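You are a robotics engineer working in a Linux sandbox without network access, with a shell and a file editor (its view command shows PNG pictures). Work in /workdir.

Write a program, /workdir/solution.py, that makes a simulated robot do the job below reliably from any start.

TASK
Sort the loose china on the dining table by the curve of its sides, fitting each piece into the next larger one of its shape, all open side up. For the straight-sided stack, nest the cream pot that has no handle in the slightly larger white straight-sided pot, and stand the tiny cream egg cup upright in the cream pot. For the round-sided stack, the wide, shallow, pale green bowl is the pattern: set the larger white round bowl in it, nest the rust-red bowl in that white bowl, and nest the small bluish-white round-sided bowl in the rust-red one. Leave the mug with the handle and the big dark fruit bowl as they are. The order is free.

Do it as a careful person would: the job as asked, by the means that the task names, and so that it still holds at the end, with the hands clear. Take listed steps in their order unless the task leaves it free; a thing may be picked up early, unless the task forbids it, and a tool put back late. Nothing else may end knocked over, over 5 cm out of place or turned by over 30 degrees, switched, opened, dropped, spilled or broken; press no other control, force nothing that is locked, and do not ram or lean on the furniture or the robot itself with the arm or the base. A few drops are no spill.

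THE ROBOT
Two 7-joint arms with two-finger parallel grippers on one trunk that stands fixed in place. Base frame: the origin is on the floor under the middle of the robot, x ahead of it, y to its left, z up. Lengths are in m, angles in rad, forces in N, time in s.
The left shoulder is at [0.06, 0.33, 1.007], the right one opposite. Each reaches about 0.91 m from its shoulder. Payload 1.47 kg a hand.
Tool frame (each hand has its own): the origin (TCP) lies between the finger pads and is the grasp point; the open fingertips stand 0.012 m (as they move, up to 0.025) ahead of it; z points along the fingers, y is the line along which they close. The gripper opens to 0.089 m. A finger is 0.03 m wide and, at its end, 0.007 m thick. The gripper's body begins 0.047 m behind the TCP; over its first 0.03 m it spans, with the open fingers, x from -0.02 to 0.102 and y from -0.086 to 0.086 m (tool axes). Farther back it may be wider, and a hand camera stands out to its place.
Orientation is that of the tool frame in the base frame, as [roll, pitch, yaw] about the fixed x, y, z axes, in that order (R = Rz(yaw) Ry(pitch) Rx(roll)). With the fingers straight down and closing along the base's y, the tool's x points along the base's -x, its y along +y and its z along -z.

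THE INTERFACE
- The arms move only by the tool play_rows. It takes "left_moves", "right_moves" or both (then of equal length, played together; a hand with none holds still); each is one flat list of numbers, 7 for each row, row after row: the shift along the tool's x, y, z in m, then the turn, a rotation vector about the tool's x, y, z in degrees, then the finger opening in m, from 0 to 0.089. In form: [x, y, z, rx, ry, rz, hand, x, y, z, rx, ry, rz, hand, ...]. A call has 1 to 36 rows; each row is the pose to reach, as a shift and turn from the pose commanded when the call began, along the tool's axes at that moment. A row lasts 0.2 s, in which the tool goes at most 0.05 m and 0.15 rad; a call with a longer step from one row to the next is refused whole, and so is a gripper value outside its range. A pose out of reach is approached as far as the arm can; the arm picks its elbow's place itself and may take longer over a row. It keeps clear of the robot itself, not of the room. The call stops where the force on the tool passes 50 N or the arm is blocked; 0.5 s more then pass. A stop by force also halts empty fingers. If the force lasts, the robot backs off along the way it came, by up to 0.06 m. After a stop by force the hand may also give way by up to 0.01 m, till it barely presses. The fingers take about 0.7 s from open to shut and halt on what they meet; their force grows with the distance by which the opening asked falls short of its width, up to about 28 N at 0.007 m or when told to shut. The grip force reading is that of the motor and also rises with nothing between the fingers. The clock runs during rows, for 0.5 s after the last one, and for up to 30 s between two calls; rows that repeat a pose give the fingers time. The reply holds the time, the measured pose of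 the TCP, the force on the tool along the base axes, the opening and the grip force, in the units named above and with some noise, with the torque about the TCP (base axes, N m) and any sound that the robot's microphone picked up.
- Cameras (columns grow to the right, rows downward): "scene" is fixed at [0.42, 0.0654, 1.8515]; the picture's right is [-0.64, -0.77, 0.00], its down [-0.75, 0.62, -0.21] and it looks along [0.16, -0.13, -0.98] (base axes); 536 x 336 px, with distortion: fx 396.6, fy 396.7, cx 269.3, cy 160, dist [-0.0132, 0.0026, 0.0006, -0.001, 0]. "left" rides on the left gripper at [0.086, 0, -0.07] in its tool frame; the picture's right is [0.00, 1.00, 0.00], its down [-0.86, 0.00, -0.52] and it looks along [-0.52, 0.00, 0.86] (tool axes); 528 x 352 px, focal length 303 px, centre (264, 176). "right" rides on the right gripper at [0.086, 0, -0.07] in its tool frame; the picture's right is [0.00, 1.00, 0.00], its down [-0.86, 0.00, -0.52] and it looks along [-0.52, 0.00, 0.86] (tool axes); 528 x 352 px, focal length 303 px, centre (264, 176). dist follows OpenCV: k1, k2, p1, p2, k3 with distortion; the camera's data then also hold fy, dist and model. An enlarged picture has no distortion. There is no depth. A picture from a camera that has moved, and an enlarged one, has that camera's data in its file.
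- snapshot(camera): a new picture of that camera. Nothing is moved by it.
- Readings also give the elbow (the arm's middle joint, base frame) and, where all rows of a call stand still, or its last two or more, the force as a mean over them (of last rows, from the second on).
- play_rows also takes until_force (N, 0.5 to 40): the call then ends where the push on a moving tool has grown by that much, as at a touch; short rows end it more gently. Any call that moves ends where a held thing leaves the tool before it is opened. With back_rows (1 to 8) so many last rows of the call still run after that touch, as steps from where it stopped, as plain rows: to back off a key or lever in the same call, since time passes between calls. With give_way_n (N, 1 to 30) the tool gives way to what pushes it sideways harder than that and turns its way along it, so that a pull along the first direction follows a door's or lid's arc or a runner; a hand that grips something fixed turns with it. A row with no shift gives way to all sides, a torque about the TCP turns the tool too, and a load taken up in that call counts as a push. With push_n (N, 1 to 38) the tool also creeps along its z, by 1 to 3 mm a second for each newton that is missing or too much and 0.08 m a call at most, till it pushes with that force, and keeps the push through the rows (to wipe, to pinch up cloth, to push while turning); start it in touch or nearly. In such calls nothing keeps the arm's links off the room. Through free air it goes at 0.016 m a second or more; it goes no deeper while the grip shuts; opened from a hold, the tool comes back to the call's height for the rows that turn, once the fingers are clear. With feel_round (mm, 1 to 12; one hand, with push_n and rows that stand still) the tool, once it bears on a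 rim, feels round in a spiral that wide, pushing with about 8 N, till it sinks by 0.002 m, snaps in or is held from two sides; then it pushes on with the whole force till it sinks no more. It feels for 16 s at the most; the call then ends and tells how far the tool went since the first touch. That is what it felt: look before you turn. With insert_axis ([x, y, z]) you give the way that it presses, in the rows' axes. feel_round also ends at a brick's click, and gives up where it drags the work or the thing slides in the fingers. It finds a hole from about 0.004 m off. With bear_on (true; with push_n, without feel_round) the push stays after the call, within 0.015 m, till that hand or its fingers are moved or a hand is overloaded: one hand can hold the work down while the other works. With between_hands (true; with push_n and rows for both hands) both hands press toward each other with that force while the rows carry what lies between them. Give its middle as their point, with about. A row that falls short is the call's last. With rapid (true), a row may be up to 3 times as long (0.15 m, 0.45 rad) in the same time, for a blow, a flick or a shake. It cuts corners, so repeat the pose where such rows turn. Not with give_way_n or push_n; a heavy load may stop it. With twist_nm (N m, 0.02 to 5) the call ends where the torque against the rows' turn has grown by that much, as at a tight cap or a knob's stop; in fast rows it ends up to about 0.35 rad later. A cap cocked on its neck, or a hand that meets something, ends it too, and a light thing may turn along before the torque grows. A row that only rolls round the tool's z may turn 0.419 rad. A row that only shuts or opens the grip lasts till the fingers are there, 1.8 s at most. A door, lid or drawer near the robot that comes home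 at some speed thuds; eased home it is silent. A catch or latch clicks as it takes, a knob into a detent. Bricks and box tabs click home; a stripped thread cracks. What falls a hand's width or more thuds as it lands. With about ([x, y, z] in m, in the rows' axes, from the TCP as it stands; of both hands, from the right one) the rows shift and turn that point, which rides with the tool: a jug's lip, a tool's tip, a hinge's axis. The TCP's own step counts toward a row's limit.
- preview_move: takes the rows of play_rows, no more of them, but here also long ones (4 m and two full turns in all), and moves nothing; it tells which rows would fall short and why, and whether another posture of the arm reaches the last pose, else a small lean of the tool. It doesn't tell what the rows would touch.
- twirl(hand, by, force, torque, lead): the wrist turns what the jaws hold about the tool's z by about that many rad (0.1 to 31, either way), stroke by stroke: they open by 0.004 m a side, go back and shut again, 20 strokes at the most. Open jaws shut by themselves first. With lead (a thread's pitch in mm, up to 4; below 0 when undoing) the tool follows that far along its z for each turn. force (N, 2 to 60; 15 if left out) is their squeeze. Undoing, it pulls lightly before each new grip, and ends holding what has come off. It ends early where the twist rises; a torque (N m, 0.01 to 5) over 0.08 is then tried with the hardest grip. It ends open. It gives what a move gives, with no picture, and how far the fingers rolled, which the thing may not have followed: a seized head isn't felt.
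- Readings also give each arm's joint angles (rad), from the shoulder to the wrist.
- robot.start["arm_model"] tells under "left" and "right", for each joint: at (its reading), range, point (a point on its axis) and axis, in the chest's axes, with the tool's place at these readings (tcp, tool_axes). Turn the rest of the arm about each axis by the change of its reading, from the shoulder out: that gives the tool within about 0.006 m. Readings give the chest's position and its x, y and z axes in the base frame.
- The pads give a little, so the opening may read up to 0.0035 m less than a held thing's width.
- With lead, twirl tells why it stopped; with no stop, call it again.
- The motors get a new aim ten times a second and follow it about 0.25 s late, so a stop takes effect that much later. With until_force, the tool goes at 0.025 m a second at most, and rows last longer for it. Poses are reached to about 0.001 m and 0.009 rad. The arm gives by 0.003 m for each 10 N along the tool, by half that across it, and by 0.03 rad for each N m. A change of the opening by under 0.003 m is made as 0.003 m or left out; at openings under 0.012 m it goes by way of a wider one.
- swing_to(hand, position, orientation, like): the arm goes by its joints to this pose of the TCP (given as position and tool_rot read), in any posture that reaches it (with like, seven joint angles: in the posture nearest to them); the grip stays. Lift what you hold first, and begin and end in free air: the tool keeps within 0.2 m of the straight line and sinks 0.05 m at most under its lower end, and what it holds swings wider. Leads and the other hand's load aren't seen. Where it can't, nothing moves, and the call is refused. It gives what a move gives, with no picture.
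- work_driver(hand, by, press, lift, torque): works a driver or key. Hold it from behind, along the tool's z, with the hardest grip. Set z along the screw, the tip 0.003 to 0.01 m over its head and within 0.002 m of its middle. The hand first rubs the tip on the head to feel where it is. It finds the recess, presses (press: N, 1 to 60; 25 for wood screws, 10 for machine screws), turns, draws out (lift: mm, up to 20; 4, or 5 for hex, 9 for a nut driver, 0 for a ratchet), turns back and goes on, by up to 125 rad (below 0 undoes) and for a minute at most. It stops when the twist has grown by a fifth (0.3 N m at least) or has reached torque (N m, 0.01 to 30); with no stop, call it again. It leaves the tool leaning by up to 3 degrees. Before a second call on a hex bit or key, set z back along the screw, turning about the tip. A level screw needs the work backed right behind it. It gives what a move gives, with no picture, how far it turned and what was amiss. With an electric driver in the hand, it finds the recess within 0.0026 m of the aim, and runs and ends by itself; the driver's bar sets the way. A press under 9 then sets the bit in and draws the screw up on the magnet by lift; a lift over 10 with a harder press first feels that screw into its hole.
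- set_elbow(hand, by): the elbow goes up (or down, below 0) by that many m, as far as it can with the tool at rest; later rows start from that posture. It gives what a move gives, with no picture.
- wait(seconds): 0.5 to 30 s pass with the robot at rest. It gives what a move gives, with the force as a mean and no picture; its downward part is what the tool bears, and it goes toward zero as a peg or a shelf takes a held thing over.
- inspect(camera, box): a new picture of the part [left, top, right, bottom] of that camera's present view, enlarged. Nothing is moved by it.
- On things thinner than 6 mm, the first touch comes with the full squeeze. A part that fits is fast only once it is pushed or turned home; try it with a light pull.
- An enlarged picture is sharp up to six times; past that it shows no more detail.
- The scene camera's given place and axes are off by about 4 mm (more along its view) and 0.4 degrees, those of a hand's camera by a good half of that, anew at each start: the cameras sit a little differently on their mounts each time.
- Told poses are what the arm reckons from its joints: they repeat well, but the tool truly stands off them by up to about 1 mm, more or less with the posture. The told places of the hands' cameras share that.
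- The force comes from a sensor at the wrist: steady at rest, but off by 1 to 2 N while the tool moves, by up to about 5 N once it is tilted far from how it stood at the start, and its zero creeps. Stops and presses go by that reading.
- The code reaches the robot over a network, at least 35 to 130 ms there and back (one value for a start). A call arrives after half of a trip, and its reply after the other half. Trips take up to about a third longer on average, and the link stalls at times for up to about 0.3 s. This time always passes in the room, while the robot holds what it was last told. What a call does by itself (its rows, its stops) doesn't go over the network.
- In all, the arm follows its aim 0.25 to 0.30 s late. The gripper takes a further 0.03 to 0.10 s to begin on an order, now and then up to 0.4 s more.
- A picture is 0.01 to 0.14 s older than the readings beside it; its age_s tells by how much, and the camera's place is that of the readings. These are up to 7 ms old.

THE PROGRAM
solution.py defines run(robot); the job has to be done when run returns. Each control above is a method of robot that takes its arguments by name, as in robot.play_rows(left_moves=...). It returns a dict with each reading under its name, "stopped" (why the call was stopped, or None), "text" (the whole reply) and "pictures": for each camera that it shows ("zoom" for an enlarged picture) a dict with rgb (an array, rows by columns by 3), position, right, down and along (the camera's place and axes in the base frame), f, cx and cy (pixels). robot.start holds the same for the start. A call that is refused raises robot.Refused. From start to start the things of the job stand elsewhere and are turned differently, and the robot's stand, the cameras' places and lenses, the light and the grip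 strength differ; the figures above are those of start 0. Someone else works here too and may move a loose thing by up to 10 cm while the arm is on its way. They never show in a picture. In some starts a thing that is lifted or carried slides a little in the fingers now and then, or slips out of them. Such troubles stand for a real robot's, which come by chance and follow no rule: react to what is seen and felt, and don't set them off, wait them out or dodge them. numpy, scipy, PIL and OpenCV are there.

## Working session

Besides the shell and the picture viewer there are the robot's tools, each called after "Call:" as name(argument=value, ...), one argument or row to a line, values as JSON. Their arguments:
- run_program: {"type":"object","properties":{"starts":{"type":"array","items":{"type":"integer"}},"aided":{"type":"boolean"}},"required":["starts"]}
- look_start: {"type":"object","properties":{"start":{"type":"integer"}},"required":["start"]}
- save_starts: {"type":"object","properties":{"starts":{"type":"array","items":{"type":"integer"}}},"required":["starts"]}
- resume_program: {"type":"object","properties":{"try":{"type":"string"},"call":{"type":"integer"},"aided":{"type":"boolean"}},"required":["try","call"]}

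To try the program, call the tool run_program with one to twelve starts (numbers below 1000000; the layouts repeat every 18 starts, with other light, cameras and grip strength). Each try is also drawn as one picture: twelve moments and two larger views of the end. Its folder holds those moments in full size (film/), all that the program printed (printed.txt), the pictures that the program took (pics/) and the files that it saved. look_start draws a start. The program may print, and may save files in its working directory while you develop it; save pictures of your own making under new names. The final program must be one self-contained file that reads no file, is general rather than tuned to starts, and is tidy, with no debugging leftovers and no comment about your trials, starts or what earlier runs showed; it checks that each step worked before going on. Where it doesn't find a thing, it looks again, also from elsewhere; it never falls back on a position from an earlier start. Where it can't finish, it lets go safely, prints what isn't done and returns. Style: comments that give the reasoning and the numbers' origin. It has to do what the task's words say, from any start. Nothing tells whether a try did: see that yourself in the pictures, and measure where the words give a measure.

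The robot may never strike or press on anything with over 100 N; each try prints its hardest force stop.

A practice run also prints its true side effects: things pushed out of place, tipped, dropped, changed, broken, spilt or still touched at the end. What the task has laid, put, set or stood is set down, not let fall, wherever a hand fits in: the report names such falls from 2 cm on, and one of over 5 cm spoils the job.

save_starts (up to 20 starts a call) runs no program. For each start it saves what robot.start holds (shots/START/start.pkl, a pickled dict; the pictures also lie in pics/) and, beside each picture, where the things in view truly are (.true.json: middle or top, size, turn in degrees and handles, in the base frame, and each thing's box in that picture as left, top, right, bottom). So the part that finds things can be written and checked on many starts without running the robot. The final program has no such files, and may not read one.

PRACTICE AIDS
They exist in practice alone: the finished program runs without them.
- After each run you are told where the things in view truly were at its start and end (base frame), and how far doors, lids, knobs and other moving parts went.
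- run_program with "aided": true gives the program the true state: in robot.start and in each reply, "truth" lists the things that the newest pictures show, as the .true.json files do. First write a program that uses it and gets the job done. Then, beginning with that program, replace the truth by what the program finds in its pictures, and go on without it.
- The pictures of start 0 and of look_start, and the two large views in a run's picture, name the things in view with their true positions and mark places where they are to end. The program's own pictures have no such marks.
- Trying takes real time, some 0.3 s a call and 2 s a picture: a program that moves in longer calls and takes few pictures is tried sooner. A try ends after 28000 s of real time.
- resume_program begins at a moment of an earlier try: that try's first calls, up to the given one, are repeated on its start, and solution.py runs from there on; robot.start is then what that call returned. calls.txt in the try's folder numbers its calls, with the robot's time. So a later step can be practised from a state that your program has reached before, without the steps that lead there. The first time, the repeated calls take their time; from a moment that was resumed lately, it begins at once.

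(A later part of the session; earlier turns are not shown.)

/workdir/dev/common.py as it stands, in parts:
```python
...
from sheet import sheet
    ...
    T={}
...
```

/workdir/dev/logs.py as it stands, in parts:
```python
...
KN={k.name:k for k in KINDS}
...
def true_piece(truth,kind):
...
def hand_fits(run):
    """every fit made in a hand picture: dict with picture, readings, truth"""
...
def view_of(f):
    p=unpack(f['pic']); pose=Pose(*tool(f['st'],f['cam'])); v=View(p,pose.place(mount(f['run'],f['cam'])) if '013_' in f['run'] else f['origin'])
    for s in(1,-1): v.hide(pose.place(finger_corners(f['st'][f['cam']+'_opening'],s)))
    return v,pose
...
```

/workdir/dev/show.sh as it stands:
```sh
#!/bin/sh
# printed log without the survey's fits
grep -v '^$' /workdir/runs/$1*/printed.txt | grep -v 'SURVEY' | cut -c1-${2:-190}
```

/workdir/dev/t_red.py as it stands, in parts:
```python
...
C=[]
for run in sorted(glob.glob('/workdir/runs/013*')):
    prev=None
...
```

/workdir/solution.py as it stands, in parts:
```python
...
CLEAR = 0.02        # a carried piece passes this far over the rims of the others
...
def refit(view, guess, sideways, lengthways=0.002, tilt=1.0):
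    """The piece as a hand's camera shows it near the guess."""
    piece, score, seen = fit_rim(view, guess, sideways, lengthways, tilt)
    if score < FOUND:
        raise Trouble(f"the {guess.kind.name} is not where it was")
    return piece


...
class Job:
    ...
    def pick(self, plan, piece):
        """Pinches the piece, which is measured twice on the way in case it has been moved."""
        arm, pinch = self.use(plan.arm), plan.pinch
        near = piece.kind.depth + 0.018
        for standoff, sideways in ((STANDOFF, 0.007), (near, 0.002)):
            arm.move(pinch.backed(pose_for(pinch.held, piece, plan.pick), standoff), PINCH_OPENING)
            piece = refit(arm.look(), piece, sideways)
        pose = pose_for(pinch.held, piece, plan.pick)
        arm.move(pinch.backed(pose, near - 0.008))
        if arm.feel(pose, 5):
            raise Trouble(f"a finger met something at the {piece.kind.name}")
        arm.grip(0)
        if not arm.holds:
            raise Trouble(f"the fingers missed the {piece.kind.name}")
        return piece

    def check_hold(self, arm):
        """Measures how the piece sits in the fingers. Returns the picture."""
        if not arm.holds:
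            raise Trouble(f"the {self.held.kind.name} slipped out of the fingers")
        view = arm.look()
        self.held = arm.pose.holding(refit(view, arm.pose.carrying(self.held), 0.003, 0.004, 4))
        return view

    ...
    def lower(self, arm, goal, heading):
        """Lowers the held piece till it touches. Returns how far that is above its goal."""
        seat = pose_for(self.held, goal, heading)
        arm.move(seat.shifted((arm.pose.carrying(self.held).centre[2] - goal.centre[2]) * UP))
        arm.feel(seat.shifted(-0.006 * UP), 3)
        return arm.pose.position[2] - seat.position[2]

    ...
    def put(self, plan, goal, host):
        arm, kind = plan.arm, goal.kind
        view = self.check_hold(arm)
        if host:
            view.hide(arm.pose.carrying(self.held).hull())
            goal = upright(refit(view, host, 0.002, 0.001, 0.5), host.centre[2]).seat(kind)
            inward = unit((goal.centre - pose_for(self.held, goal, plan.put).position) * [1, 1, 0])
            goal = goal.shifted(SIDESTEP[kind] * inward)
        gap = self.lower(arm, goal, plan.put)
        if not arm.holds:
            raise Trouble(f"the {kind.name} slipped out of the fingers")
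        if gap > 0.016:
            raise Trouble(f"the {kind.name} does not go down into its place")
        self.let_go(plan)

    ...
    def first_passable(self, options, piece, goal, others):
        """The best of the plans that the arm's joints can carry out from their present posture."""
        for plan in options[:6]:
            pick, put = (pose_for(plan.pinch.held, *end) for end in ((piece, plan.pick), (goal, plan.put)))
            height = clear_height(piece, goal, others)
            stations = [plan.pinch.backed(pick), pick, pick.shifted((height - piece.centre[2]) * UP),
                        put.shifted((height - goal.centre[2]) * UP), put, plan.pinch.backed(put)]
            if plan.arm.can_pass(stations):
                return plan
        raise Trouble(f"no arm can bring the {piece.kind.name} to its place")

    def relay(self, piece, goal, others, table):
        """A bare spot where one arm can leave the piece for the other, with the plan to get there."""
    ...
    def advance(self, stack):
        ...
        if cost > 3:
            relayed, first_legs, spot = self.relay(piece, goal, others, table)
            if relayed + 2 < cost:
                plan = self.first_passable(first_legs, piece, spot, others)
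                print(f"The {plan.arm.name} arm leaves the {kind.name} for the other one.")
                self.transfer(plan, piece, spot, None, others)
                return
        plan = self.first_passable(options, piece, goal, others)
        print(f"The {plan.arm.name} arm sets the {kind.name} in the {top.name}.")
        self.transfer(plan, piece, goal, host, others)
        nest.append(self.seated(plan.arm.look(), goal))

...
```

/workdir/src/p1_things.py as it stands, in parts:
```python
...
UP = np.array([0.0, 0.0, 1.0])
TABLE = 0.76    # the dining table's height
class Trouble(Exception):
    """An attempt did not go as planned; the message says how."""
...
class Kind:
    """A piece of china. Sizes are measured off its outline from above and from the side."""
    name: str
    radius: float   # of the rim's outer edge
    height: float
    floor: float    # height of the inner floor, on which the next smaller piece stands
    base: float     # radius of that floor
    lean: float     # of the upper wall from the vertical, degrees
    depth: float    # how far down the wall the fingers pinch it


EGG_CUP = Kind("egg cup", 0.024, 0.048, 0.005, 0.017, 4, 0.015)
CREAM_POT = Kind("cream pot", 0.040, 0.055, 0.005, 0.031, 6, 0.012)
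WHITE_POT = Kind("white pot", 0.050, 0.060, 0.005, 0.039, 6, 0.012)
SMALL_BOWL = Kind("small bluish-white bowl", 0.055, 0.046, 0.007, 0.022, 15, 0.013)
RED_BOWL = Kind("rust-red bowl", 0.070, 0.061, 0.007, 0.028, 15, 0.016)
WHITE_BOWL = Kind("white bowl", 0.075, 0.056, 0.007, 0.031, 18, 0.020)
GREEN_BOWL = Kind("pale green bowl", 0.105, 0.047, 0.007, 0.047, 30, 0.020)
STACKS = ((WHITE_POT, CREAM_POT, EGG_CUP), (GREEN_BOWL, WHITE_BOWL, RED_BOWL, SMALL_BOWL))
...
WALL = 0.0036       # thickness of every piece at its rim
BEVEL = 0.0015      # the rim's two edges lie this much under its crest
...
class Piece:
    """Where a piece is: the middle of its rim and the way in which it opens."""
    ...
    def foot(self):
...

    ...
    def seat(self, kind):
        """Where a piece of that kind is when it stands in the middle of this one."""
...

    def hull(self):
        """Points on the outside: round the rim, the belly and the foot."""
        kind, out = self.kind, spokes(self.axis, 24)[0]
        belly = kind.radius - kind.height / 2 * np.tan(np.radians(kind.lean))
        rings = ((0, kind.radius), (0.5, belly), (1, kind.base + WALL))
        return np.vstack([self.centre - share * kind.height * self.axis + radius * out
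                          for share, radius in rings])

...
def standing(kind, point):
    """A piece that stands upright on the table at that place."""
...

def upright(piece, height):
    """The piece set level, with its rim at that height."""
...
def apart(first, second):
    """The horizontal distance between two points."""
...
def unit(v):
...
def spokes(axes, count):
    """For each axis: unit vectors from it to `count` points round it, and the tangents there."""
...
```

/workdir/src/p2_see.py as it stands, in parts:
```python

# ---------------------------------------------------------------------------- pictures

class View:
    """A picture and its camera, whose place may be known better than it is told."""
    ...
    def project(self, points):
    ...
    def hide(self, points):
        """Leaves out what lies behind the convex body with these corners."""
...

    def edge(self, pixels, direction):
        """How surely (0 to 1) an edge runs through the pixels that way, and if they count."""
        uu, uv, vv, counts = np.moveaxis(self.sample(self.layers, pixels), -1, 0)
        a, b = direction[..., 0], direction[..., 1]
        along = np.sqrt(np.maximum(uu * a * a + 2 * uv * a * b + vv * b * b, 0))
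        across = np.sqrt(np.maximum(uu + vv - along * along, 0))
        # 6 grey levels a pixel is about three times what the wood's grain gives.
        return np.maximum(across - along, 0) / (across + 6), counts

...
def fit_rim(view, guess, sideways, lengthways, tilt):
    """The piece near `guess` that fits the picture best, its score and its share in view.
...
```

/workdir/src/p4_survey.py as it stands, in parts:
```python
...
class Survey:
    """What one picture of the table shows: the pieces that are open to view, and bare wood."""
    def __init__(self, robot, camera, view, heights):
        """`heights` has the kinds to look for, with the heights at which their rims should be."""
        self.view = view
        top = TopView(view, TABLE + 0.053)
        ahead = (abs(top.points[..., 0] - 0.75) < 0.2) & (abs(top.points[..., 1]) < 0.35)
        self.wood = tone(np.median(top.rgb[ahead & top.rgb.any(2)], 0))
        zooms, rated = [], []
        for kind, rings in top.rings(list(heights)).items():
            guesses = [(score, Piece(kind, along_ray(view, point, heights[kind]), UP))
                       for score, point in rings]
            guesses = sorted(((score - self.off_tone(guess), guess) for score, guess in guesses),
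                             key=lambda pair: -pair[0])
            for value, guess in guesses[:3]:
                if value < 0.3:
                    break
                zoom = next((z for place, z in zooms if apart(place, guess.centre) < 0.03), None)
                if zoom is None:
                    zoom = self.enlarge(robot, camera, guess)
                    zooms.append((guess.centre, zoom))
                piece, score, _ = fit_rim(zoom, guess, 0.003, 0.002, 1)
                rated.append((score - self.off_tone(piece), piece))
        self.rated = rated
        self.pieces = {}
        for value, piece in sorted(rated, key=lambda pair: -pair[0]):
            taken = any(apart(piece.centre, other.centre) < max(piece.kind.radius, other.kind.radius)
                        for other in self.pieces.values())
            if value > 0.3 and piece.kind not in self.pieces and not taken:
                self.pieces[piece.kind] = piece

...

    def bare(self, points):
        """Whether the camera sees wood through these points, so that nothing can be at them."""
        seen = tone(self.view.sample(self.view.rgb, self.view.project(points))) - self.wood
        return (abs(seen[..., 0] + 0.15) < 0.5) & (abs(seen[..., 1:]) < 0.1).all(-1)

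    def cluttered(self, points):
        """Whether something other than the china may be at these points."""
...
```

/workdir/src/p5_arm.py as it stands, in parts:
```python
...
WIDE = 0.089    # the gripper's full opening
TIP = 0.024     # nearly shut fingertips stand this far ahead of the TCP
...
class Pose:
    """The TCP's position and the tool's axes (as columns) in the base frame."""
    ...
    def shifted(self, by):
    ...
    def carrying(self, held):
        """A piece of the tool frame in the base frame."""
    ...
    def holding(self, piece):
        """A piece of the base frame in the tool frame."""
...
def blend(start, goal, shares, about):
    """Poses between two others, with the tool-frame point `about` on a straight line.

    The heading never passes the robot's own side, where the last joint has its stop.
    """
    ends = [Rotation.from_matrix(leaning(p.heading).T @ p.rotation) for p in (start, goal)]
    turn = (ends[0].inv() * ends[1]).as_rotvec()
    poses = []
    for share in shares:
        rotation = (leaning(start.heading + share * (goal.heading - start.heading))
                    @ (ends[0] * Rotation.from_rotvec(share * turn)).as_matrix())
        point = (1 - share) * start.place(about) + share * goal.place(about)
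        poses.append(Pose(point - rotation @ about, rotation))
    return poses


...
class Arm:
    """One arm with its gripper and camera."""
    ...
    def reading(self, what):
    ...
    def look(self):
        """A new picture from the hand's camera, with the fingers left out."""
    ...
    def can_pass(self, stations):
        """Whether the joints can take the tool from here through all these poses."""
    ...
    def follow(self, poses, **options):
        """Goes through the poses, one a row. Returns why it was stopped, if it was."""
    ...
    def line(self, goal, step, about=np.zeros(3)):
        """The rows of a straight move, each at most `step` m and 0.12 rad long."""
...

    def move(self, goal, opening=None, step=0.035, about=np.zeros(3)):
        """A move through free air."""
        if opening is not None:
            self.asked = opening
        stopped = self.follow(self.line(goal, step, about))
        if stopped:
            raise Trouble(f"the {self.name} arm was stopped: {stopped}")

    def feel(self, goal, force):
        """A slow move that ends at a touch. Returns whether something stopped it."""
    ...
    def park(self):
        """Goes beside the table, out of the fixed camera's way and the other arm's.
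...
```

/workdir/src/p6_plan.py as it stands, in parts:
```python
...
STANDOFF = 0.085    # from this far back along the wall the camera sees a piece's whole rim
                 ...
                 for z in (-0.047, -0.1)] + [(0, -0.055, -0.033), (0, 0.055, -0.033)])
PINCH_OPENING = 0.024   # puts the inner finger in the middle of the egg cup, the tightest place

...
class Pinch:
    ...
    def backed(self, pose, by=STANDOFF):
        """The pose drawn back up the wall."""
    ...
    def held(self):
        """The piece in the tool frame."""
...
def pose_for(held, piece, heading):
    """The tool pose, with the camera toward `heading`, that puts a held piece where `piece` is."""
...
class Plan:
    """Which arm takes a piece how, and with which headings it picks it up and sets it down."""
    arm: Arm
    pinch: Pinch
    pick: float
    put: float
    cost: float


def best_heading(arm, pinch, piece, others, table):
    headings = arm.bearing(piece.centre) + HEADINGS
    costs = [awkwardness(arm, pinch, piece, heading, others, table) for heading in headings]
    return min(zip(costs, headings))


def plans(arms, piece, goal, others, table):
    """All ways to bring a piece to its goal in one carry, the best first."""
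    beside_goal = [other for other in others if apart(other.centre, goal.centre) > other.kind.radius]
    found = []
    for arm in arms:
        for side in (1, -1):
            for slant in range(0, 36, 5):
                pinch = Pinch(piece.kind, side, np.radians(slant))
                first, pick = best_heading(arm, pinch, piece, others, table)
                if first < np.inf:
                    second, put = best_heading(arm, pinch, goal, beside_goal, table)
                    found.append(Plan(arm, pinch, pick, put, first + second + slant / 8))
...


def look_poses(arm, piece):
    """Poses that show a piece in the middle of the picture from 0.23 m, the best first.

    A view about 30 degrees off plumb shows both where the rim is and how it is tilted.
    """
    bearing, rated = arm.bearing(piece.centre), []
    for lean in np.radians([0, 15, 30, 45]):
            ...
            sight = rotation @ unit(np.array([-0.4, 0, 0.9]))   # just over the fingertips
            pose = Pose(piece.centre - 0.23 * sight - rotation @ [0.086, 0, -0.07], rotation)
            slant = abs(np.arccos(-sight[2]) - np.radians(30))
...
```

View /workdir/dev/sheet.png

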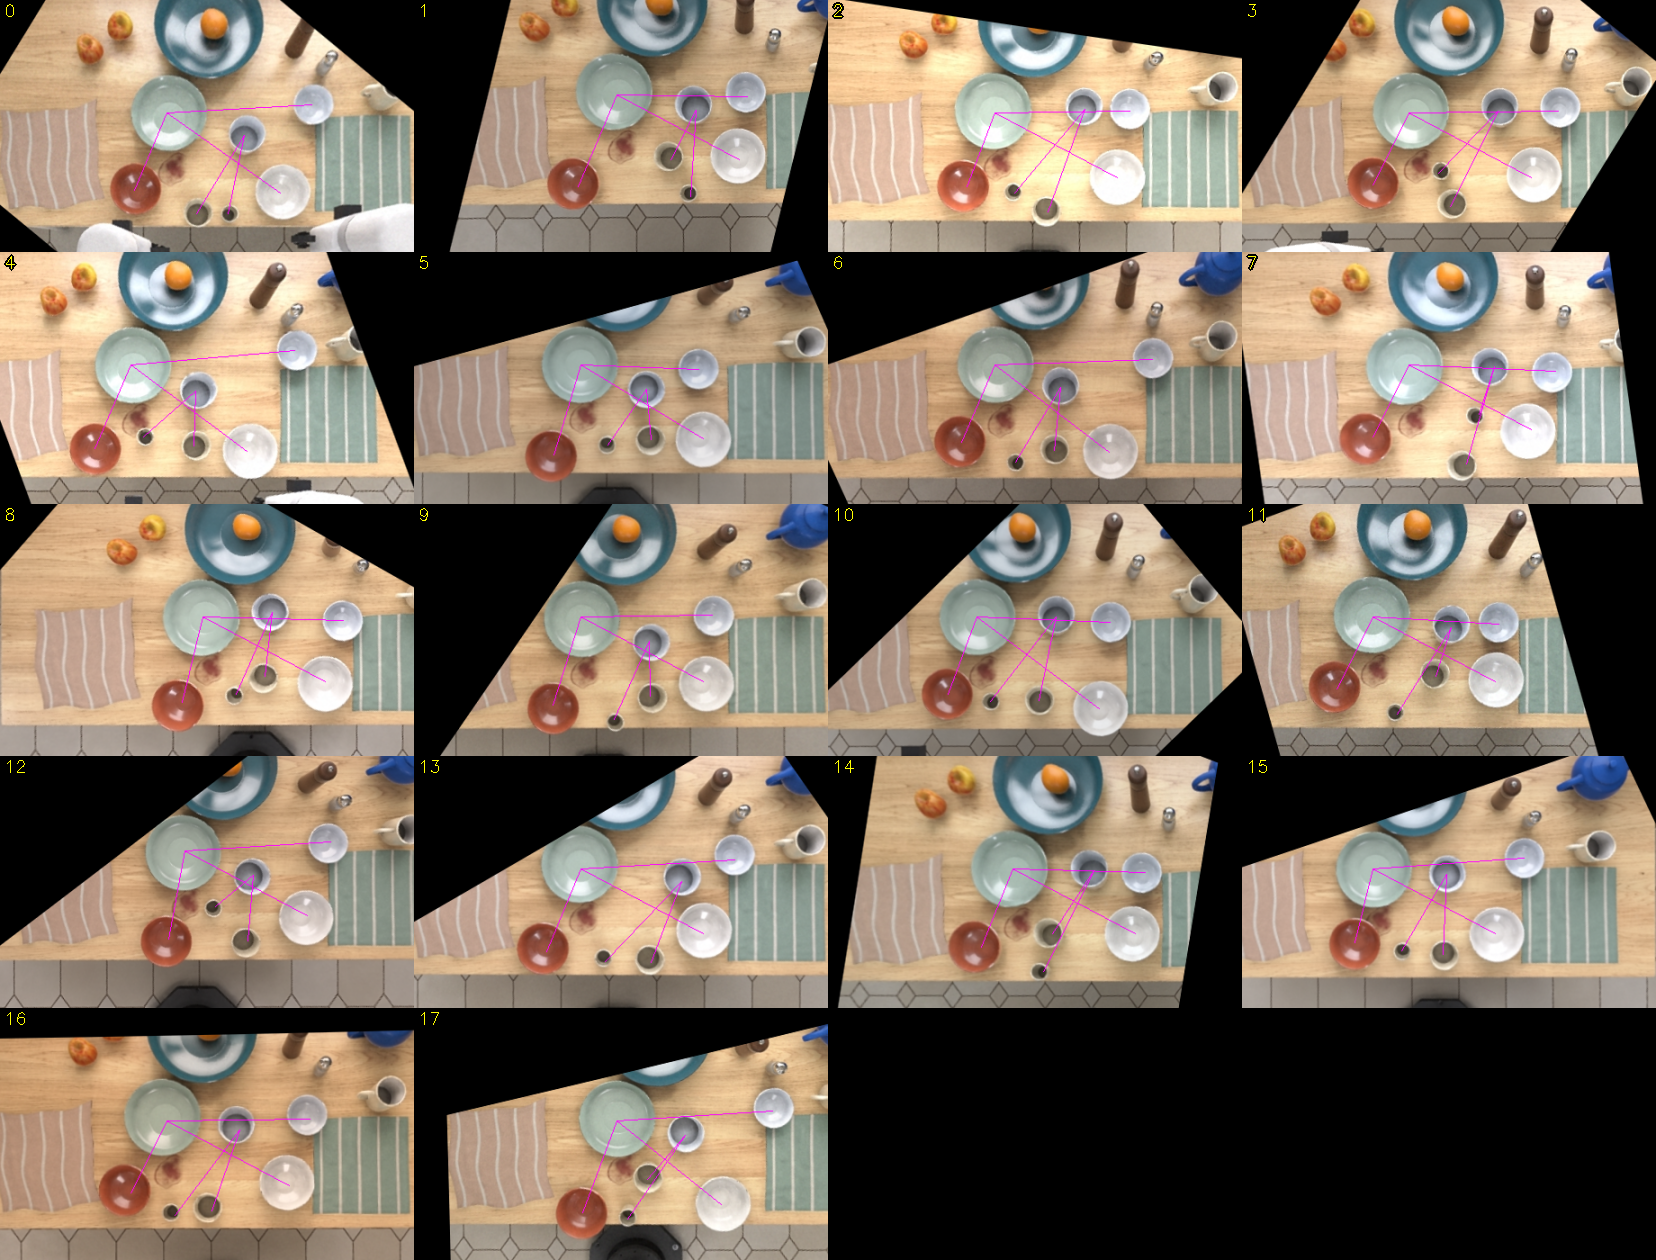

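```bash
cd /workdir && sh dev/show.sh 013_start1/ 230 2>/dev/null | head -0; grep -v SURVEY runs/013_start1/printed.txt | grep -E "#(12[2-9]|13[01]) " | sed 's/q\[[^]]*\]//' | cut -c1-220; echo; grep -v SURVEY runs/013_start10/printed.txt | grep -E "#(13[0-9]|14[0-2]) " | sed 's/q\[[^]]*\]//' | cut -c1-220; sed -n 155,180p runs/014_start6/calls.txt | tr '\n' ';'
```

```text
   #122 t169.6 play_ l 1r p[0.6535, 0.1779, 0.8556] F[0.5, 0.4, 0.1]  op 0.0236 0.2 | [0.607, 0.118, 0.791] tilt 0 z [0.76, 0.821] 
   #123 t171.7 play_ l 7r p[0.65, 0.174, 0.8293] F[0.4, 0.3, 0.2]  op 0.0236 0.0 | [0.607, 0.118, 0.791] tilt 0 z [0.76, 0.821] 
   #124 t173.0 play_ l 1r p[0.65, 0.1737, 0.8295] F[0.5, -0.5, 0.8]  op 0.0076 27.9 | [0.604, 0.121, 0.791] tilt 2 z [0.758, 0.825] 
   #125 t174.2 play_ l 3r p[0.6497, 0.1738, 0.8491] F[0.4, 0.4, -2.1]  op 0.0076 27.9 | [0.604, 0.121, 0.809] tilt 2 z [0.776, 0.843] 
     fit #126 rust-red bowl at [0.601 0.124 0.84 ] moved [-3.   3.2 -0.7] tilt 1.7 score 0.66 seen 0.63 err [-1.8  2.2  0.3] true tilt 2
   #127 t175.8 play_ l 3r p[0.6501, 0.174, 0.9143] F[0.6, 0.3, -2.2]  op 0.0076 27.9 | [0.604, 0.122, 0.875] tilt 0 z [0.844, 0.906] 
   #128 t177.9 play_ l 11r p[0.753, 0.1281, 0.9157] F[0.7, -0.4, 0.1]  op 0.0 22.4 | [0.739, 0.14, 0.791] tilt 0 z [0.76, 0.823] stopped in row 7 (left hand): the held thing left 
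   #129 t179.2 play_ l 1r p[0.7532, 0.1282, 0.916] F[0.9, -0.2, 0.1]  op 0.024 0.1 | [0.739, 0.14, 0.791] tilt 0 z [0.76, 0.821] 
   #130 t180.1 play_ l 1r p[0.753, 0.1284, 0.9196] F[0.8, -0.1, 0.1]  op 0.024 0.1 | [0.739, 0.14, 0.791] tilt 0 z [0.76, 0.821] 
   #131 t182.9 swing l 0r p[0.3802, 0.5794, 1.0302] F[0.0, -0.2, 0.1]  op 0.024 0.1 | [0.739, 0.14, 0.791] tilt 0 z [0.76, 0.821] 

   #130 t186.8 play_ r 2r p[0.7428, -0.1758, 0.8473] F[0.0, 0.4, 0.3]  op 0.0243 0.1 | [0.795, -0.21, 0.783] tilt 0 z [0.76, 0.806] 
     fit #131 small bluish-white bowl at [ 0.795 -0.208  0.806] moved [-0.6  0.2 -0.6] tilt 0.7 score 0.66 seen 0.85 err [0.4 2.3 0.1] true tilt 0
   #132 t187.9 play_ r 1r p[0.7427, -0.1771, 0.8385] F[0.2, 0.1, -0.2]  op 0.0243 0.0 | [0.795, -0.21, 0.783] tilt 0 z [0.76, 0.806] 
   #133 t189.8 play_ r 6r p[0.7488, -0.1789, 0.8154] F[0.0, 0.0, 0.0]  op 0.0243 0.1 | [0.795, -0.21, 0.783] tilt 0 z [0.76, 0.806] 
   #134 t190.8 play_ r 1r p[0.7493, -0.1793, 0.817] F[0.4, -0.4, 2.2]  op 0.0072 22.5 | [0.795, -0.208, 0.784] tilt 1 z [0.759, 0.808] 
   #135 t192.3 play_ r 3r p[0.7487, -0.1795, 0.8359] F[-0.2, -0.2, -1.4]  op 0.0072 23.1 | [0.794, -0.207, 0.801] tilt 3 z [0.775, 0.827] 
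     fit #136 small bluish-white bowl at [ 0.795 -0.205  0.824] moved [0.5 2.6 0.1] tilt 1.9 score 0.64 seen 0.74 err [0.2 1.7 0.5] true tilt 3
   #137 t193.9 play_ r 3r p[0.748, -0.1792, 0.8948] F[-0.2, -0.1, -1.6]  op 0.0072 22.7 | [0.794, -0.207, 0.862] tilt 1 z [0.837, 0.886] 
   #138 t197.1 play_ r 13r p[0.5837, 0.0767, 0.8967] F[0.5, -0.5, -1.6]  op 0.0072 22.9 | [0.621, 0.037, 0.864] tilt 1 z [0.84, 0.887] 
     fit #139 small bluish-white bowl at [0.622 0.039 0.887] moved [ 0.1  0.  -0.1] tilt 0.3 score 0.63 seen 0.74 err [0.8 2.5 1. ] true tilt 1
   #140 t198.3 play_ r 1r p[0.5811, 0.078, 0.8968] F[-0.1, -0.2, -1.3]  op 0.0072 23.0 | [0.619, 0.039, 0.863] tilt 1 z [0.839, 0.888] 
   #141 t203.3 play_ r 22r p[0.581, 0.0771, 0.8166] F[0.0, 0.0, -1.4]  op 0.0072 23.1 | [0.619, 0.038, 0.784] tilt 0 z [0.76, 0.807] stopped in row 22 (right hand): the force on the t
   #142 t204.4 play_ r 1r p[0.5819, 0.0763, 0.8166] F[0.0, -0.1, 0.0]  op 0.0168 0.1 | [0.619, 0.038, 0.783] tilt 0 z [0.76, 0.806] 
155 194.2 s play_rows;156 194.3 s snapshot;157 197.5 s preview_move;158 197.6 s preview_move;159 201.1 s swing_to;160 204.7 s play_rows;161 204.8 s snapshot;162 206.1 s play_rows;163 206.2 s snapshot;164 207.2 s play_rows;165 209.0 s play_rows;166 210.3 s play_rows;167 211.5 s play_rows;168 211.6 s snapshot;169 213.0 s play_rows;170 213.7 s play_rows;171 214.7 s play_rows;172 215.8 s play_rows;173 218.6 s swing_to;174 218.7 s snapshot;175 219.3 s inspect;176 219.5 s inspect;177 219.7 s inspect;178 220.0 s preview_move;179 224.8 s play_rows;180 224.9 s snapshot;
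```

```bash
cd /workdir/dev && cat > t_nest.py <<'E'
from logs import *
R={}
for run in sorted(glob.glob('/workdir/runs/'+sys.argv[1]+'*')):
    for f in hand_fits(run):
        k=KN[f['kind']]; wide=f['st'][f['cam']+'_opening']>0.08
        if not(wide or tuple(f['spread'])==(0.004,0.003,3)): continue
        v,pose=view_of(f); stack=[s for s in STACKS if k in s][0]; n=stack.index(k)+1
        p,s,seen=fit_rim(v,standing(stack[0],f['guess'][0]),0.01,0.002,1); p=standing(stack[0],p.centre); row=[f'{s:.2f}/{seen:.1f}']
        R.setdefault((wide,stack[0].name,n,True),[]).append(s)
        for i,kk in enumerate(stack[1:n+1],1):
            g=p.seat(kk); q,s,seen=fit_rim(v,g,0.004,0.003,3); o=true_piece(f['truth'],kk)
            e=np.linalg.norm((q.centre-q.axis*kk.height/2-o['centre'])[:2])*1e3 if o and i<n else 0
            R.setdefault((wide,kk.name,n,i<n),[]).append((s,q.tilt,(q.centre[2]-g.centre[2])*1e3,e))
            p=upright(q,g.centre[2])
for k,r in sorted(R.items()): r=np.array(r); print(k,len(r),'min',r.min(0).round(2),'max',r.max(0).round(2))
E
python3 t_nest.py 013
```

```text
(False, 'cream pot', 2, True) 6 min [0.74 0.58 1.38 0.53] max [0.77 1.57 3.71 2.99]
(False, 'cream pot', 3, True) 6 min [0.76 0.3  1.64 0.52] max [0.81 1.89 2.77 1.22]
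(False, 'egg cup', 2, False) 6 min [ 0.41  0.39 -2.97  0.  ] max [0.49 3.56 5.05 0.  ]
(False, 'egg cup', 3, True) 6 min [0.77 0.13 1.93 0.38] max [0.79 1.49 2.75 1.43]
(False, 'pale green bowl', 2, True) 6 min 0.56 max 0.64
(False, 'pale green bowl', 3, True) 6 min 0.5 max 0.57
(False, 'pale green bowl', 4, True) 6 min 0.53 max 0.7
(False, 'rust-red bowl', 2, False) 6 min [ 0.22  0.35 -1.51  0.  ] max [0.23 1.36 1.06 0.  ]
(False, 'rust-red bowl', 3, True) 6 min [ 0.56  0.65 -1.42  0.57] max [0.61 1.46 1.56 3.07]
(False, 'rust-red bowl', 4, True) 6 min [ 0.6   0.5  -0.24  0.43] max [0.67 1.52 1.71 2.81]
(False, 'small bluish-white bowl', 3, False) 6 min [ 0.25  1.17 -5.97  0.  ] max [ 0.37  4.28 -1.17  0.  ]
(False, 'small bluish-white bowl', 4, True) 6 min [0.79 0.26 1.12 0.51] max [0.82 1.52 2.51 2.64]
(False, 'white bowl', 2, True) 6 min [0.74 0.22 0.92 0.77] max [0.8  1.1  3.36 2.21]
(False, 'white bowl', 3, True) 6 min [0.69 2.39 2.16 0.6 ] max [0.72 3.83 5.04 1.92]
(False, 'white bowl', 4, True) 6 min [0.71 1.39 1.53 0.72] max [0.77 3.92 3.46 3.85]
(False, 'white pot', 2, True) 6 min 0.67 max 0.74
(False, 'white pot', 3, True) 6 min 0.67 max 0.74
(True, 'cream pot', 1, False) 7 min [ 0.37  0.38 -4.16  0.  ] max [ 0.45  2.09 -1.55  0.  ]
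(True, 'cream pot', 2, True) 6 min [0.72 0.55 1.79 0.33] max [0.77 2.18 4.54 2.9 ]
(True, 'egg cup', 2, False) 6 min [ 0.39  0.66 -1.19  0.  ] max [0.46 2.28 2.71 0.  ]
(True, 'pale green bowl', 1, True) 7 min 0.59 max 0.67
(True, 'pale green bowl', 2, True) 7 min 0.53 max 0.61
(True, 'pale green bowl', 3, True) 17 min 0.51 max 0.62
(True, 'rust-red bowl', 2, False) 7 min [0.23 0.41 0.94 0.  ] max [0.24 1.82 4.07 0.  ]
(True, 'rust-red bowl', 3, True) 17 min [ 0.52  0.79 -0.55  0.68] max [0.69 2.75 2.83 2.92]
(True, 'small bluish-white bowl', 3, False) 17 min [ 0.19  0.35 -3.85  0.  ] max [0.33 4.32 2.41 0.  ]
(True, 'white bowl', 1, False) 7 min [ 0.14  0.86 -4.48  0.  ] max [0.31 3.52 3.95 0.  ]
(True, 'white bowl', 2, True) 7 min [0.77 0.47 1.36 0.31] max [0.82 1.19 2.63 1.62]
(True, 'white bowl', 3, True) 17 min [0.67 1.88 0.83 0.5 ] max [0.75 5.54 3.38 3.29]
(True, 'white pot', 1, True) 7 min 0.59 max 0.7
(True, 'white pot', 2, True) 6 min 0.67 max 0.73
```

```bash
cd /workdir && python3 - <<'E'
s=open('src/p2_see.py').read()
s=s.replace('''    def edge(self, pixels, direction):''','''    def hide_rim(self, piece):
        """Leaves out a rim that is accounted for, so that it can't pass for another one."""
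        mask, out = np.zeros(self.rgb.shape[:2], np.uint8), spokes(piece.axis, 72)[0]
        for radius in piece.kind.radius - WALL * np.array([0, 0.5, 1]):
            ring = self.project(piece.centre + radius * out - BEVEL * piece.axis)
            cv2.polylines(mask, [np.int32(np.clip(ring + 0.5, -4000, 4000))], True, 1, 3)
        self.layers[mask > 0] = 0

    def edge(self, pixels, direction):''')
open('src/p2_see.py','w').write(s)
s=open('dev/t_nest.py').read()
s=s.replace("p=standing(stack[0],p.centre); row","q=p; p=standing(stack[0],p.centre); row").replace("g=p.seat(kk); q,s","g=p.seat(kk); (kk is RED_BOWL or v.hide_rim(q)); q,s")
open('dev/t_nest.py','w').write(s)
E
cd dev; python3 t_nest.py 013 | grep -v "green\|white pot"
```

```text
(False, 'cream pot', 2, True) 6 min [0.76 0.41 1.96 0.73] max [0.78 1.53 3.95 3.1 ]
(False, 'cream pot', 3, True) 6 min [0.76 0.3  1.65 0.52] max [0.81 1.89 2.77 1.22]
(False, 'egg cup', 2, False) 6 min [ 0.34  0.47 -1.92  0.  ] max [0.45 3.47 5.9  0.  ]
(False, 'egg cup', 3, True) 6 min [0.77 0.3  1.85 0.45] max [0.79 1.41 2.75 1.43]
(False, 'rust-red bowl', 2, False) 6 min [ 0.21  0.36 -1.47  0.  ] max [0.23 1.31 1.06 0.  ]
(False, 'rust-red bowl', 3, True) 6 min [ 0.57  0.33 -1.63  0.6 ] max [0.61 1.52 1.38 2.95]
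(False, 'rust-red bowl', 4, True) 6 min [ 0.6   0.5  -0.12  0.43] max [0.67 1.52 1.71 2.81]
(False, 'small bluish-white bowl', 3, False) 6 min [ 0.11  0.87 -0.97  0.  ] max [0.17 2.97 1.73 0.  ]
(False, 'small bluish-white bowl', 4, True) 6 min [0.79 0.32 1.12 0.5 ] max [0.82 1.52 2.44 2.64]
(False, 'white bowl', 2, True) 6 min [0.71 0.28 0.88 0.94] max [0.8  1.05 3.17 1.87]
(False, 'white bowl', 3, True) 6 min [0.72 2.62 2.22 0.48] max [0.77 5.61 4.2  2.78]
(False, 'white bowl', 4, True) 6 min [0.71 1.39 1.53 0.64] max [0.77 4.04 3.43 3.84]
(True, 'cream pot', 1, False) 7 min [ 0.25  0.88 -4.96  0.  ] max [ 0.38  4.52 -0.63  0.  ]
(True, 'cream pot', 2, True) 6 min [0.74 0.42 1.59 0.31] max [0.78 1.87 4.52 2.89]
(True, 'egg cup', 2, False) 6 min [ 0.32  0.82 -0.94  0.  ] max [0.43 2.15 3.21 0.  ]
(True, 'rust-red bowl', 2, False) 7 min [0.23 0.45 0.99 0.  ] max [0.24 1.82 4.07 0.  ]
(True, 'rust-red bowl', 3, True) 17 min [ 0.55  0.6  -0.12  0.68] max [0.69 2.75 2.83 2.99]
(True, 'small bluish-white bowl', 3, False) 17 min [ 0.12  0.41 -3.34  0.  ] max [0.24 3.68 0.52 0.  ]
(True, 'white bowl', 1, False) 7 min [ 0.12  0.85 -4.48  0.  ] max [0.31 3.52 3.28 0.  ]
(True, 'white bowl', 2, True) 7 min [0.77 0.47 1.39 0.31] max [0.82 1.19 2.63 1.62]
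(True, 'white bowl', 3, True) 17 min [0.7  1.88 0.83 0.5 ] max [0.75 5.16 3.3  3.25]
```

```bash
cd /workdir && python3 - <<'E'
import re
s=open('src/p2_see.py').read()
s=re.sub(r'    def hide_rim.*?(    def edge\()',r'\1',s,flags=re.S)
open('src/p2_see.py','w').write(s)

s=open('src/p1_things.py').read()
s=s.replace('''    depth: float    # how far down the wall the fingers pinch it
''','''    depth: float    # how far down the wall the fingers pinch it
    aside: float    # how far off its host's middle it is set, to make room for the outer finger
''')
s=s.replace('4, 0.015)','4, 0.015, 0.003)').replace('0.031, 6, 0.012)','0.031, 6, 0.012, 0.003)').replace('0.039, 6, 0.012)','0.039, 6, 0.012, 0)')
s=s.replace('15, 0.013)','15, 0.013, 0.005)').replace('15, 0.016)','15, 0.016, 0)').replace('18, 0.020)','18, 0.020, 0)').replace('30, 0.020)','30, 0.020, 0)')
s=s.replace('''    def hull(self):''','''    def sits_in(self, host):
        """Whether it stands in the host, level and right down, as nearly as a picture tells."""
        seat = host.seat(self.kind).centre
        return (apart(self.centre, seat) < host.kind.radius - self.kind.radius + 0.003
                and self.tilt < 9 and abs(self.centre[2] - seat[2]) < 0.008)

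    def hull(self):''')
open('src/p1_things.py','w').write(s)

s=open('src/p4_survey.py').read()
s=s.replace("        self.rated = rated\n","")
s=s.replace('''    def bare(self, points):''','''    def correct(self, error):
        """Shifts all by the error found at one piece: the camera errs alike all over the table."""
        self.view.origin = self.view.origin + error
        self.pieces = {kind: piece.shifted(error) for kind, piece in self.pieces.items()}

    def others(self, kind):
        return [piece for piece in self.pieces.values() if piece.kind is not kind]

    def bare(self, points):''')
open('src/p4_survey.py','w').write(s)

s=open('src/p6_plan.py').read()
s=s.replace('''def plans(arms, piece, goal, others, table):
    """All ways to bring a piece to its goal in one carry, the best first."""
''','''def plans(arms, piece, goal, table):
    """All ways to bring a piece to its goal in one carry, the best first."""
    others = table.others(piece.kind)
''')
s=s.replace('''def look_poses(arm, piece):
    """Poses that show a piece in the middle of the picture from 0.23 m, the best first.

    A view about 30 degrees off plumb shows both where the rim is and how it is tilted.
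    """
    bearing, rated = arm.bearing(piece.centre), []''','''def relay(arms, piece, goal, table):
    """The cost of having one arm leave the piece for the other, the spot, and the plans to it."""
    kind = piece.kind
    cells = np.stack(np.meshgrid(np.arange(0.5, 0.8, 0.02), np.arange(-0.2, 0.21, 0.02), [TABLE]), -1)
    cells = cells.reshape(-1, 3)
    disc = np.vstack([share * (kind.radius + 0.02) * spokes(UP, 24)[0] for share in (0.3, 0.65, 1)])
    free = table.bare(cells[:, None] + disc).mean(1) > 0.97
    for other in table.others(kind):
        free &= apart(cells, other.centre) > other.kind.radius + kind.radius + 0.03
    options = [(np.inf, None, [])]
    for cell in sorted(cells[free], key=lambda cell: apart(cell, np.array([0.62, 0, 0])))[:12:3]:
        spot = standing(kind, cell)
        there, on = plans(arms, piece, spot, table), plans(arms, spot, goal, table)
        if there and on:
            options.append((there[0].cost + on[0].cost, spot, there))
    return min(options, key=lambda option: option[0])


def route(piece, goal, table):
    """The places of the rim's middle on the way to above the goal.

    A piece that slips comes to least harm low over bare wood. So the way bends round the other
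    china and off the table's edge, and rises only where something has to be passed over.
    """
    kind, others = piece.kind, table.others(piece.kind)
    t = np.linspace(0, 1, 61)[:, None]
    straight = piece.centre + t * t * (3 - 2 * t) * (goal.centre - piece.centre)
    across = np.cross(UP, unit(goal.centre - piece.centre + 1e-6))
    bulges = np.linspace(-0.3, 0.3, 13)
    ways = np.array([straight + 3 * t * (1 - t) * ((1 - t) * first + t * second) * across
                     for first in bulges for second in bulges])
    under = np.full(ways.shape[:2], TABLE)
    for other in others:    # the margin is for the outer finger and for what the survey errs
        near = apart(ways, other.centre) < other.kind.radius + kind.radius + 0.025
        under[near] = np.maximum(under[near], other.centre[2])
    footprint = ways[..., None, :] * [1, 1, 0] + TABLE * UP + (kind.radius + 0.01) * spokes(UP, 12)[0]
    risk = 6 * (under > TABLE) + 6 * table.cluttered(footprint).mean(-1)
    steps = apart(ways[:, 1:], ways[:, :-1])
    best = np.argmin((steps * (1 + risk[:, 1:])).sum(1))
    way, gone = ways[best], np.r_[0, np.cumsum(steps[best])]
    ramps = under[best] - 1.5 * abs(gone[:, None] - gone)
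    way[:, 2] = ramps.max(1) + CLEAR + kind.height
    return way


def carry_poses(held, way, first, last, step):
    """Tool poses that take a level piece along a way while the heading goes from first to last."""
    # The TCP swings round the piece, and a row may turn by 0.15 rad: both count toward a step.
    length = np.r_[0, np.cumsum(np.linalg.norm(np.diff(way, axis=0), axis=1) + 1e-6)]
    turn = abs(last - first)
    count = int(max((length[-1] + turn * held.kind.radius) / step, turn * 0.2 / step)) + 1
    shares = np.linspace(0, 1, count + 1)
    places = np.column_stack([np.interp(shares * length[-1], length, column) for column in way.T])
    return [pose_for(held, Piece(held.kind, place, UP), first + share * (last - first))
            for share, place in zip(shares, places)]


def look_poses(arm, point, distance):
    """Poses that show a point in the middle of the picture, the best first.

    A view about 30 degrees off plumb shows both where a rim is and how it is tilted.
    """
    bearing, rated = arm.bearing(point), []''')
s=s.replace('pose = Pose(piece.centre - 0.23 * sight','pose = Pose(point - distance * sight')
s=s.replace('''PINCH_OPENING =''','''CLEAR = 0.022       # under a carried piece's foot; a slide in the fingers takes up to half of it
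PINCH_OPENING =''')
open('src/p6_plan.py','w').write(s)

s=open('src/p5_arm.py').read()
s=s.replace('''        poses = []
        for start, goal in zip([self.pose] + stations, stations):
            poses += blend(start, goal, np.linspace(0.25, 1, 4), np.zeros(3))
        return''','''        poses = blend(self.pose, stations[0], np.linspace(0.2, 0.8, 4), np.zeros(3)) + stations
        return''')
open('src/p5_arm.py','w').write(s)
E
cat > src/p7_job.py <<'E'


# ---------------------------------------------------------------------------- the job

FOUND = 0.36        # a rim that is there scores 0.45 to 0.8, wood grain and shadows under 0.3
SETBACKS = 12       # attempts at one stack that may fail
LOOKOUTS = np.array([(x, y, TABLE) for y in (0.12, -0.12, 0.36, -0.36) for x in (0.62, 0.82)])


def refit(view, guess, sideways, lengthways=0.002, tilt=1.0):
    """The piece as a hand's camera shows it near the guess; a poor match widens the search."""
    fits = [fit_rim(view, guess, sideways, lengthways, tilt)]
    if fits[0][1] < 0.5:
        fits.append(fit_rim(view, guess, 2 * sideways, 2 * lengthways, 2 * tilt))
    piece, score, _ = max(fits, key=lambda fit: fit[1])
    if score < FOUND:
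        raise Trouble(f"the {guess.kind.name} is not where it was")
    return piece


class Job:
    def __init__(self, robot):
        self.robot = robot
        self.arms = [Arm(robot, "left"), Arm(robot, "right")]
        self.placed = {stack: 1 for stack in STACKS}    # how many of its pieces are in place
        self.known = {}         # where each piece was last
        self.table = None       # the last survey
        self.held = None        # the gripped piece, in the tool frame
        self.failed = []        # grips that have gone wrong

    def use(self, arm):
        """Gets the other arm out of this one's way."""
        for other in self.arms:
            if other is not arm:
                other.park()
        return arm

    # ---- looking

    def open_rims(self):
        """The pieces that nothing covers, with the heights of their rims."""
        heights = {}
        for stack, count in self.placed.items():
            heights.update({kind: TABLE + kind.height for kind in stack[count - 1:]})
            heights[stack[count - 1]] += sum(kind.floor for kind in stack[:count - 1])
        return heights

    def survey(self):
        self.use(None)
        picture = self.robot.snapshot(camera="scene")["pictures"]["scene"]
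        view = View(picture, self.table.view.origin if self.table else None)
        self.table = Survey(self.robot, "scene", view, self.open_rims())

    def look_at(self, point, distance=0.23):
        """Points the nearer hand's camera there. Returns that arm."""
        for arm in sorted(self.arms, key=lambda arm: apart(arm.shoulder, point)):
            for pose in look_poses(arm, point, distance)[:4]:
                if self.use(arm).can_pass([pose]):
                    arm.move(pose, WIDE)
                    return arm
        raise Trouble("a place to look at is out of reach")

    def sightings(self, kind):
        """Where a piece may be: by the fixed camera, from memory, then by the hands' cameras."""
        yield from [places[kind] for places in (self.table.pieces, self.known) if kind in places]
        print(f"Looking for the {kind.name} from elsewhere.")
        for point in LOOKOUTS:
            arm = self.look_at(point, 0.36)
            seen = Survey(self.robot, arm.name, arm.look(), self.open_rims()).pieces
            if kind in seen:
                yield seen[kind]

    def locate(self, kind):
        """Finds a piece and measures it from near by. Returns it with that picture."""
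        for guess in self.sightings(kind):
            view = self.look_at(guess.centre).look()
            piece, score, _ = fit_rim(view, guess, 0.01, 0.002, 1)
            if score > FOUND:
                if guess is self.table.pieces.get(kind):
                    self.table.correct((piece.centre - guess.centre) * [1, 1, 0])
                self.known[kind] = self.table.pieces[kind] = piece
                return piece, view
        raise Trouble(f"the {kind.name} is not to be seen")

    def check_stack(self, stack):
        """Measures a stack from the outside in. Returns the last piece that is in its place."""
        top, view = self.locate(stack[self.placed[stack] - 1])
        host = standing(stack[0], refit(view, standing(stack[0], top.centre), 0.005).centre)
        self.known[host.kind] = self.table.pieces[host.kind] = host
        for count, kind in enumerate(stack[1:self.placed[stack]], 1):
            piece, score, _ = fit_rim(view, host.seat(kind), 0.004, 0.003, 3)
            if score < FOUND or not piece.sits_in(host):
                self.placed[stack] = count
                raise Trouble(f"the {kind.name} is not in its place any more")
            host = upright(piece, host.seat(kind).centre[2])
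            self.known[kind] = self.table.pieces[kind] = host
        return host

    # ---- one piece

    def pick(self, plan, piece):
        """Pinches the piece, which is measured twice on the way in case it has been moved."""
        arm, pinch = plan.arm, plan.pinch
        near = piece.kind.depth + 0.018
        for standoff, sideways in ((STANDOFF, 0.004), (near, 0.002)):
            arm.move(pinch.backed(pose_for(pinch.held, piece, plan.pick), standoff), PINCH_OPENING)
            piece = refit(arm.look(), piece, sideways)
        pose = pose_for(pinch.held, piece, plan.pick)
        arm.move(pinch.backed(pose, near - 0.008))
        if arm.feel(pose, 5):
            raise Trouble(f"a finger met something at the {piece.kind.name}")
        arm.grip(0)
        if not arm.holds:
            raise Trouble(f"the fingers missed the {piece.kind.name}")
        return piece

    def check_hold(self, arm):
        """Measures how the piece sits in the fingers. Returns the picture."""
        if not arm.holds:
            raise Trouble(f"the {self.held.kind.name} slipped out of the fingers")
        view = arm.look()
        self.held = arm.pose.holding(refit(view, arm.pose.carrying(self.held), 0.003, 0.004, 4))
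        return view

    def carry(self, arm, goal, heading):
        """Takes the held piece, level, to above its goal."""
        way = route(arm.pose.carrying(self.held), goal, self.table)
        poses = carry_poses(self.held, way, arm.pose.heading, heading, 0.022)
        arm.go(arm.line(poses[0], 0.02, self.held.centre) + poses[1:])

    def lower(self, arm, goal, heading):
        """Lowers the held piece till it touches. Returns how far that is above its goal."""
        seat = pose_for(self.held, goal, heading)
        arm.move(seat.shifted((arm.pose.carrying(self.held).centre[2] - goal.centre[2]) * UP))
        arm.feel(seat.shifted(-0.006 * UP), 3)
        return arm.pose.position[2] - seat.position[2]

    def let_go(self, plan):
        arm = plan.arm
        arm.grip(arm.reading("opening") + 0.009)
        arm.move(plan.pinch.backed(arm.pose), step=0.012)

    def put(self, plan, goal, host):
        arm, kind = plan.arm, goal.kind
        view = self.check_hold(arm)
        if host:
            view.hide(arm.pose.carrying(self.held).hull())
            goal = upright(refit(view, host, 0.002, 0.001, 0.5), host.centre[2]).seat(kind)
            inward = unit((goal.centre - pose_for(self.held, goal, plan.put).position) * [1, 1, 0])
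            goal = goal.shifted(kind.aside * inward)
        gap = self.lower(arm, goal, plan.put)
        if not arm.holds:
            raise Trouble(f"the {kind.name} slipped out of the fingers")
        # Where no finger fits between the two walls, the outer one lands on the host's rim.
        if gap > kind.depth + 0.004:
            raise Trouble(f"the {kind.name} does not go down into its place")
        self.let_go(plan)

    def transfer(self, plan, piece, goal, host):
        """Brings a piece to its goal or, if that fails, back to where it was."""
        arm = plan.arm
        piece = self.pick(plan, piece)
        self.held = arm.pose.holding(piece)
        try:
            arm.move(arm.pose.shifted(0.018 * UP), step=0.01)
            self.check_hold(arm)
            if arm.pose.carrying(self.held).foot[2] < piece.foot[2] + 0.009:
                raise Trouble(f"the {piece.kind.name} slides in the fingers")
            self.carry(arm, goal, plan.put)
            self.put(plan, goal, host)
            self.known[piece.kind] = goal
        except Trouble:
            if arm.holds:
                self.carry(arm, piece, plan.pick)
                self.lower(arm, piece, plan.pick)
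                self.let_go(plan)
            else:
                self.known[piece.kind] = standing(piece.kind, arm.pose.carrying(self.held).centre)
            raise

    def choose(self, options, piece, goal):
        """The best of the plans that the arm's joints can carry out, rather not one that failed."""
        way = route(piece, goal, self.table)
        options = sorted(options, key=lambda plan: plan.cost + self.failed.count(plan.grip))
        for plan in options[:8]:
            pinch = plan.pinch
            pick, put = pose_for(pinch.held, piece, plan.pick), pose_for(pinch.held, goal, plan.put)
            carry = carry_poses(pinch.held, way, plan.pick, plan.put, 0.06)
            if self.use(plan.arm).can_pass([pinch.backed(pick), pick, *carry, put, pinch.backed(put)]):
                return plan
        raise Trouble(f"no arm can bring the {piece.kind.name} to its place")

    def bring(self, piece, host):
        """Sets a piece in its host or, if no arm reaches both well, between the two arms."""
        self.table.pieces = self.known = {**self.known, **self.table.pieces}
        kind, goal = piece.kind, host.seat(piece.kind)
        options = plans(self.arms, piece, goal, self.table)
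        cost = options[0].cost if options else np.inf
        if cost > 3:
            relayed, spot, first_legs = relay(self.arms, piece, goal, self.table)
            if relayed + 2 < cost:
                goal, host, options = spot, None, first_legs
        plan = self.choose(options, piece, goal)
        print(f"The {plan.arm.name} arm sets the {kind.name} "
              + (f"in the {host.kind.name}." if host else "down for the other arm."))
        try:
            self.transfer(plan, piece, goal, host)
        except Trouble:
            self.failed.append(plan.grip)
            raise
        return host is not None and refit(plan.arm.look(), goal, 0.004, 0.003, 3).sits_in(host)

    # ---- the whole

    def recover(self):
        """Frees the hands after an attempt that failed."""
        for arm in self.arms:
            if arm.holds:
                arm.feel(arm.pose.shifted((TABLE + TIP - arm.pose.position[2]) * UP), 3)
            if not arm.parked:
                arm.grip(PINCH_OPENING)
                arm.move(arm.pose.shifted(max(0, TABLE + 0.16 - arm.pose.position[2]) * UP), step=0.012)

    def build(self, stack):
        """Works at a stack till a look shows it complete. Returns whether it is."""
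        for _ in range(2 * len(stack) + SETBACKS):
            try:
                self.survey()
                host = self.check_stack(stack)
                if self.placed[stack] == len(stack):
                    return True
                piece, _ = self.locate(stack[self.placed[stack]])
                if piece.sits_in(host) or self.bring(piece, host):
                    self.placed[stack] += 1
            except (Trouble, self.robot.Refused) as trouble:
                print(f"Setback: {trouble}.")
                self.recover()
        return False


def run(robot):
    job = Job(robot)
    # The first stack is checked again at the end, as it has stood unwatched.
    done = {stack: job.build(stack) for stack in STACKS + STACKS[:1]}
    job.use(None)
    for stack in STACKS:
        if not done[stack]:
            left = ", ".join(kind.name for kind in stack[job.placed[stack]:]) or "the last check"
            print(f"Not done in the {stack[0].name}: {left}.")
E
python3 - <<'E'
s=open('/workdir/src/p5_arm.py').read()
s=s.replace('''    def move(self, goal, opening=None, step=0.035, about=np.zeros(3)):
        """A move through free air."""
        if opening is not None:
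            self.asked = opening
        stopped = self.follow(self.line(goal, step, about))
        if stopped:
            raise Trouble(f"the {self.name} arm was stopped: {stopped}")
''','''    def go(self, poses):
        """A move through free air."""
        stopped = self.follow(poses)
        if stopped:
            raise Trouble(f"the {self.name} arm was {stopped}")

    def move(self, goal, opening=None, step=0.035):
        if opening is not None:
            self.asked = opening
        self.go(self.line(goal, step))
''')
open('/workdir/src/p5_arm.py','w').write(s)
s=open('/workdir/src/p6_plan.py').read()
s=s.replace('''    cost: float

''','''    cost: float

    @property
    def grip(self):
        return self.pinch.kind, self.arm, self.pinch.side

''')
open('/workdir/src/p6_plan.py','w').write(s)
E
cat dev/t_plan.py
```

```text
from common import *
class FakeRobot:
    def __init__(s,i): s.start=load(i)
class Tb:
    def cluttered(s,p): return np.zeros(len(p))
r=FakeRobot(0); arms=[Arm(r,'left'),Arm(r,'right')]
print(leaning(0.),leaning(0.,0.5).round(2))
for i in range(18):
    T=true_start(i); out=f'{i:2d} '; t0=time.time()
    for st in STACKS:
        for host,k in zip(st,st[1:]):
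            goal=T[host].seat(k); others=[p for q,p in T.items() if q!=k]
            P=plans(arms,T[k],goal,others,Tb())
            if P:
                p=P[0]; out+=f"| {k.name[:5]} {p.arm.name[0]} s{p.pinch.side:+d} b{np.degrees(p.pinch.slant):2.0f} {np.degrees(p.pick-p.arm.bearing(T[k].centre)):4.0f} {np.degrees(p.put-p.arm.bearing(goal.centre)):4.0f} c{p.cost:.1f} "
            else: out+=f'| {k.name[:5]} none                    '
            T[k]=goal
    print(out,round(time.time()-t0,1))
```

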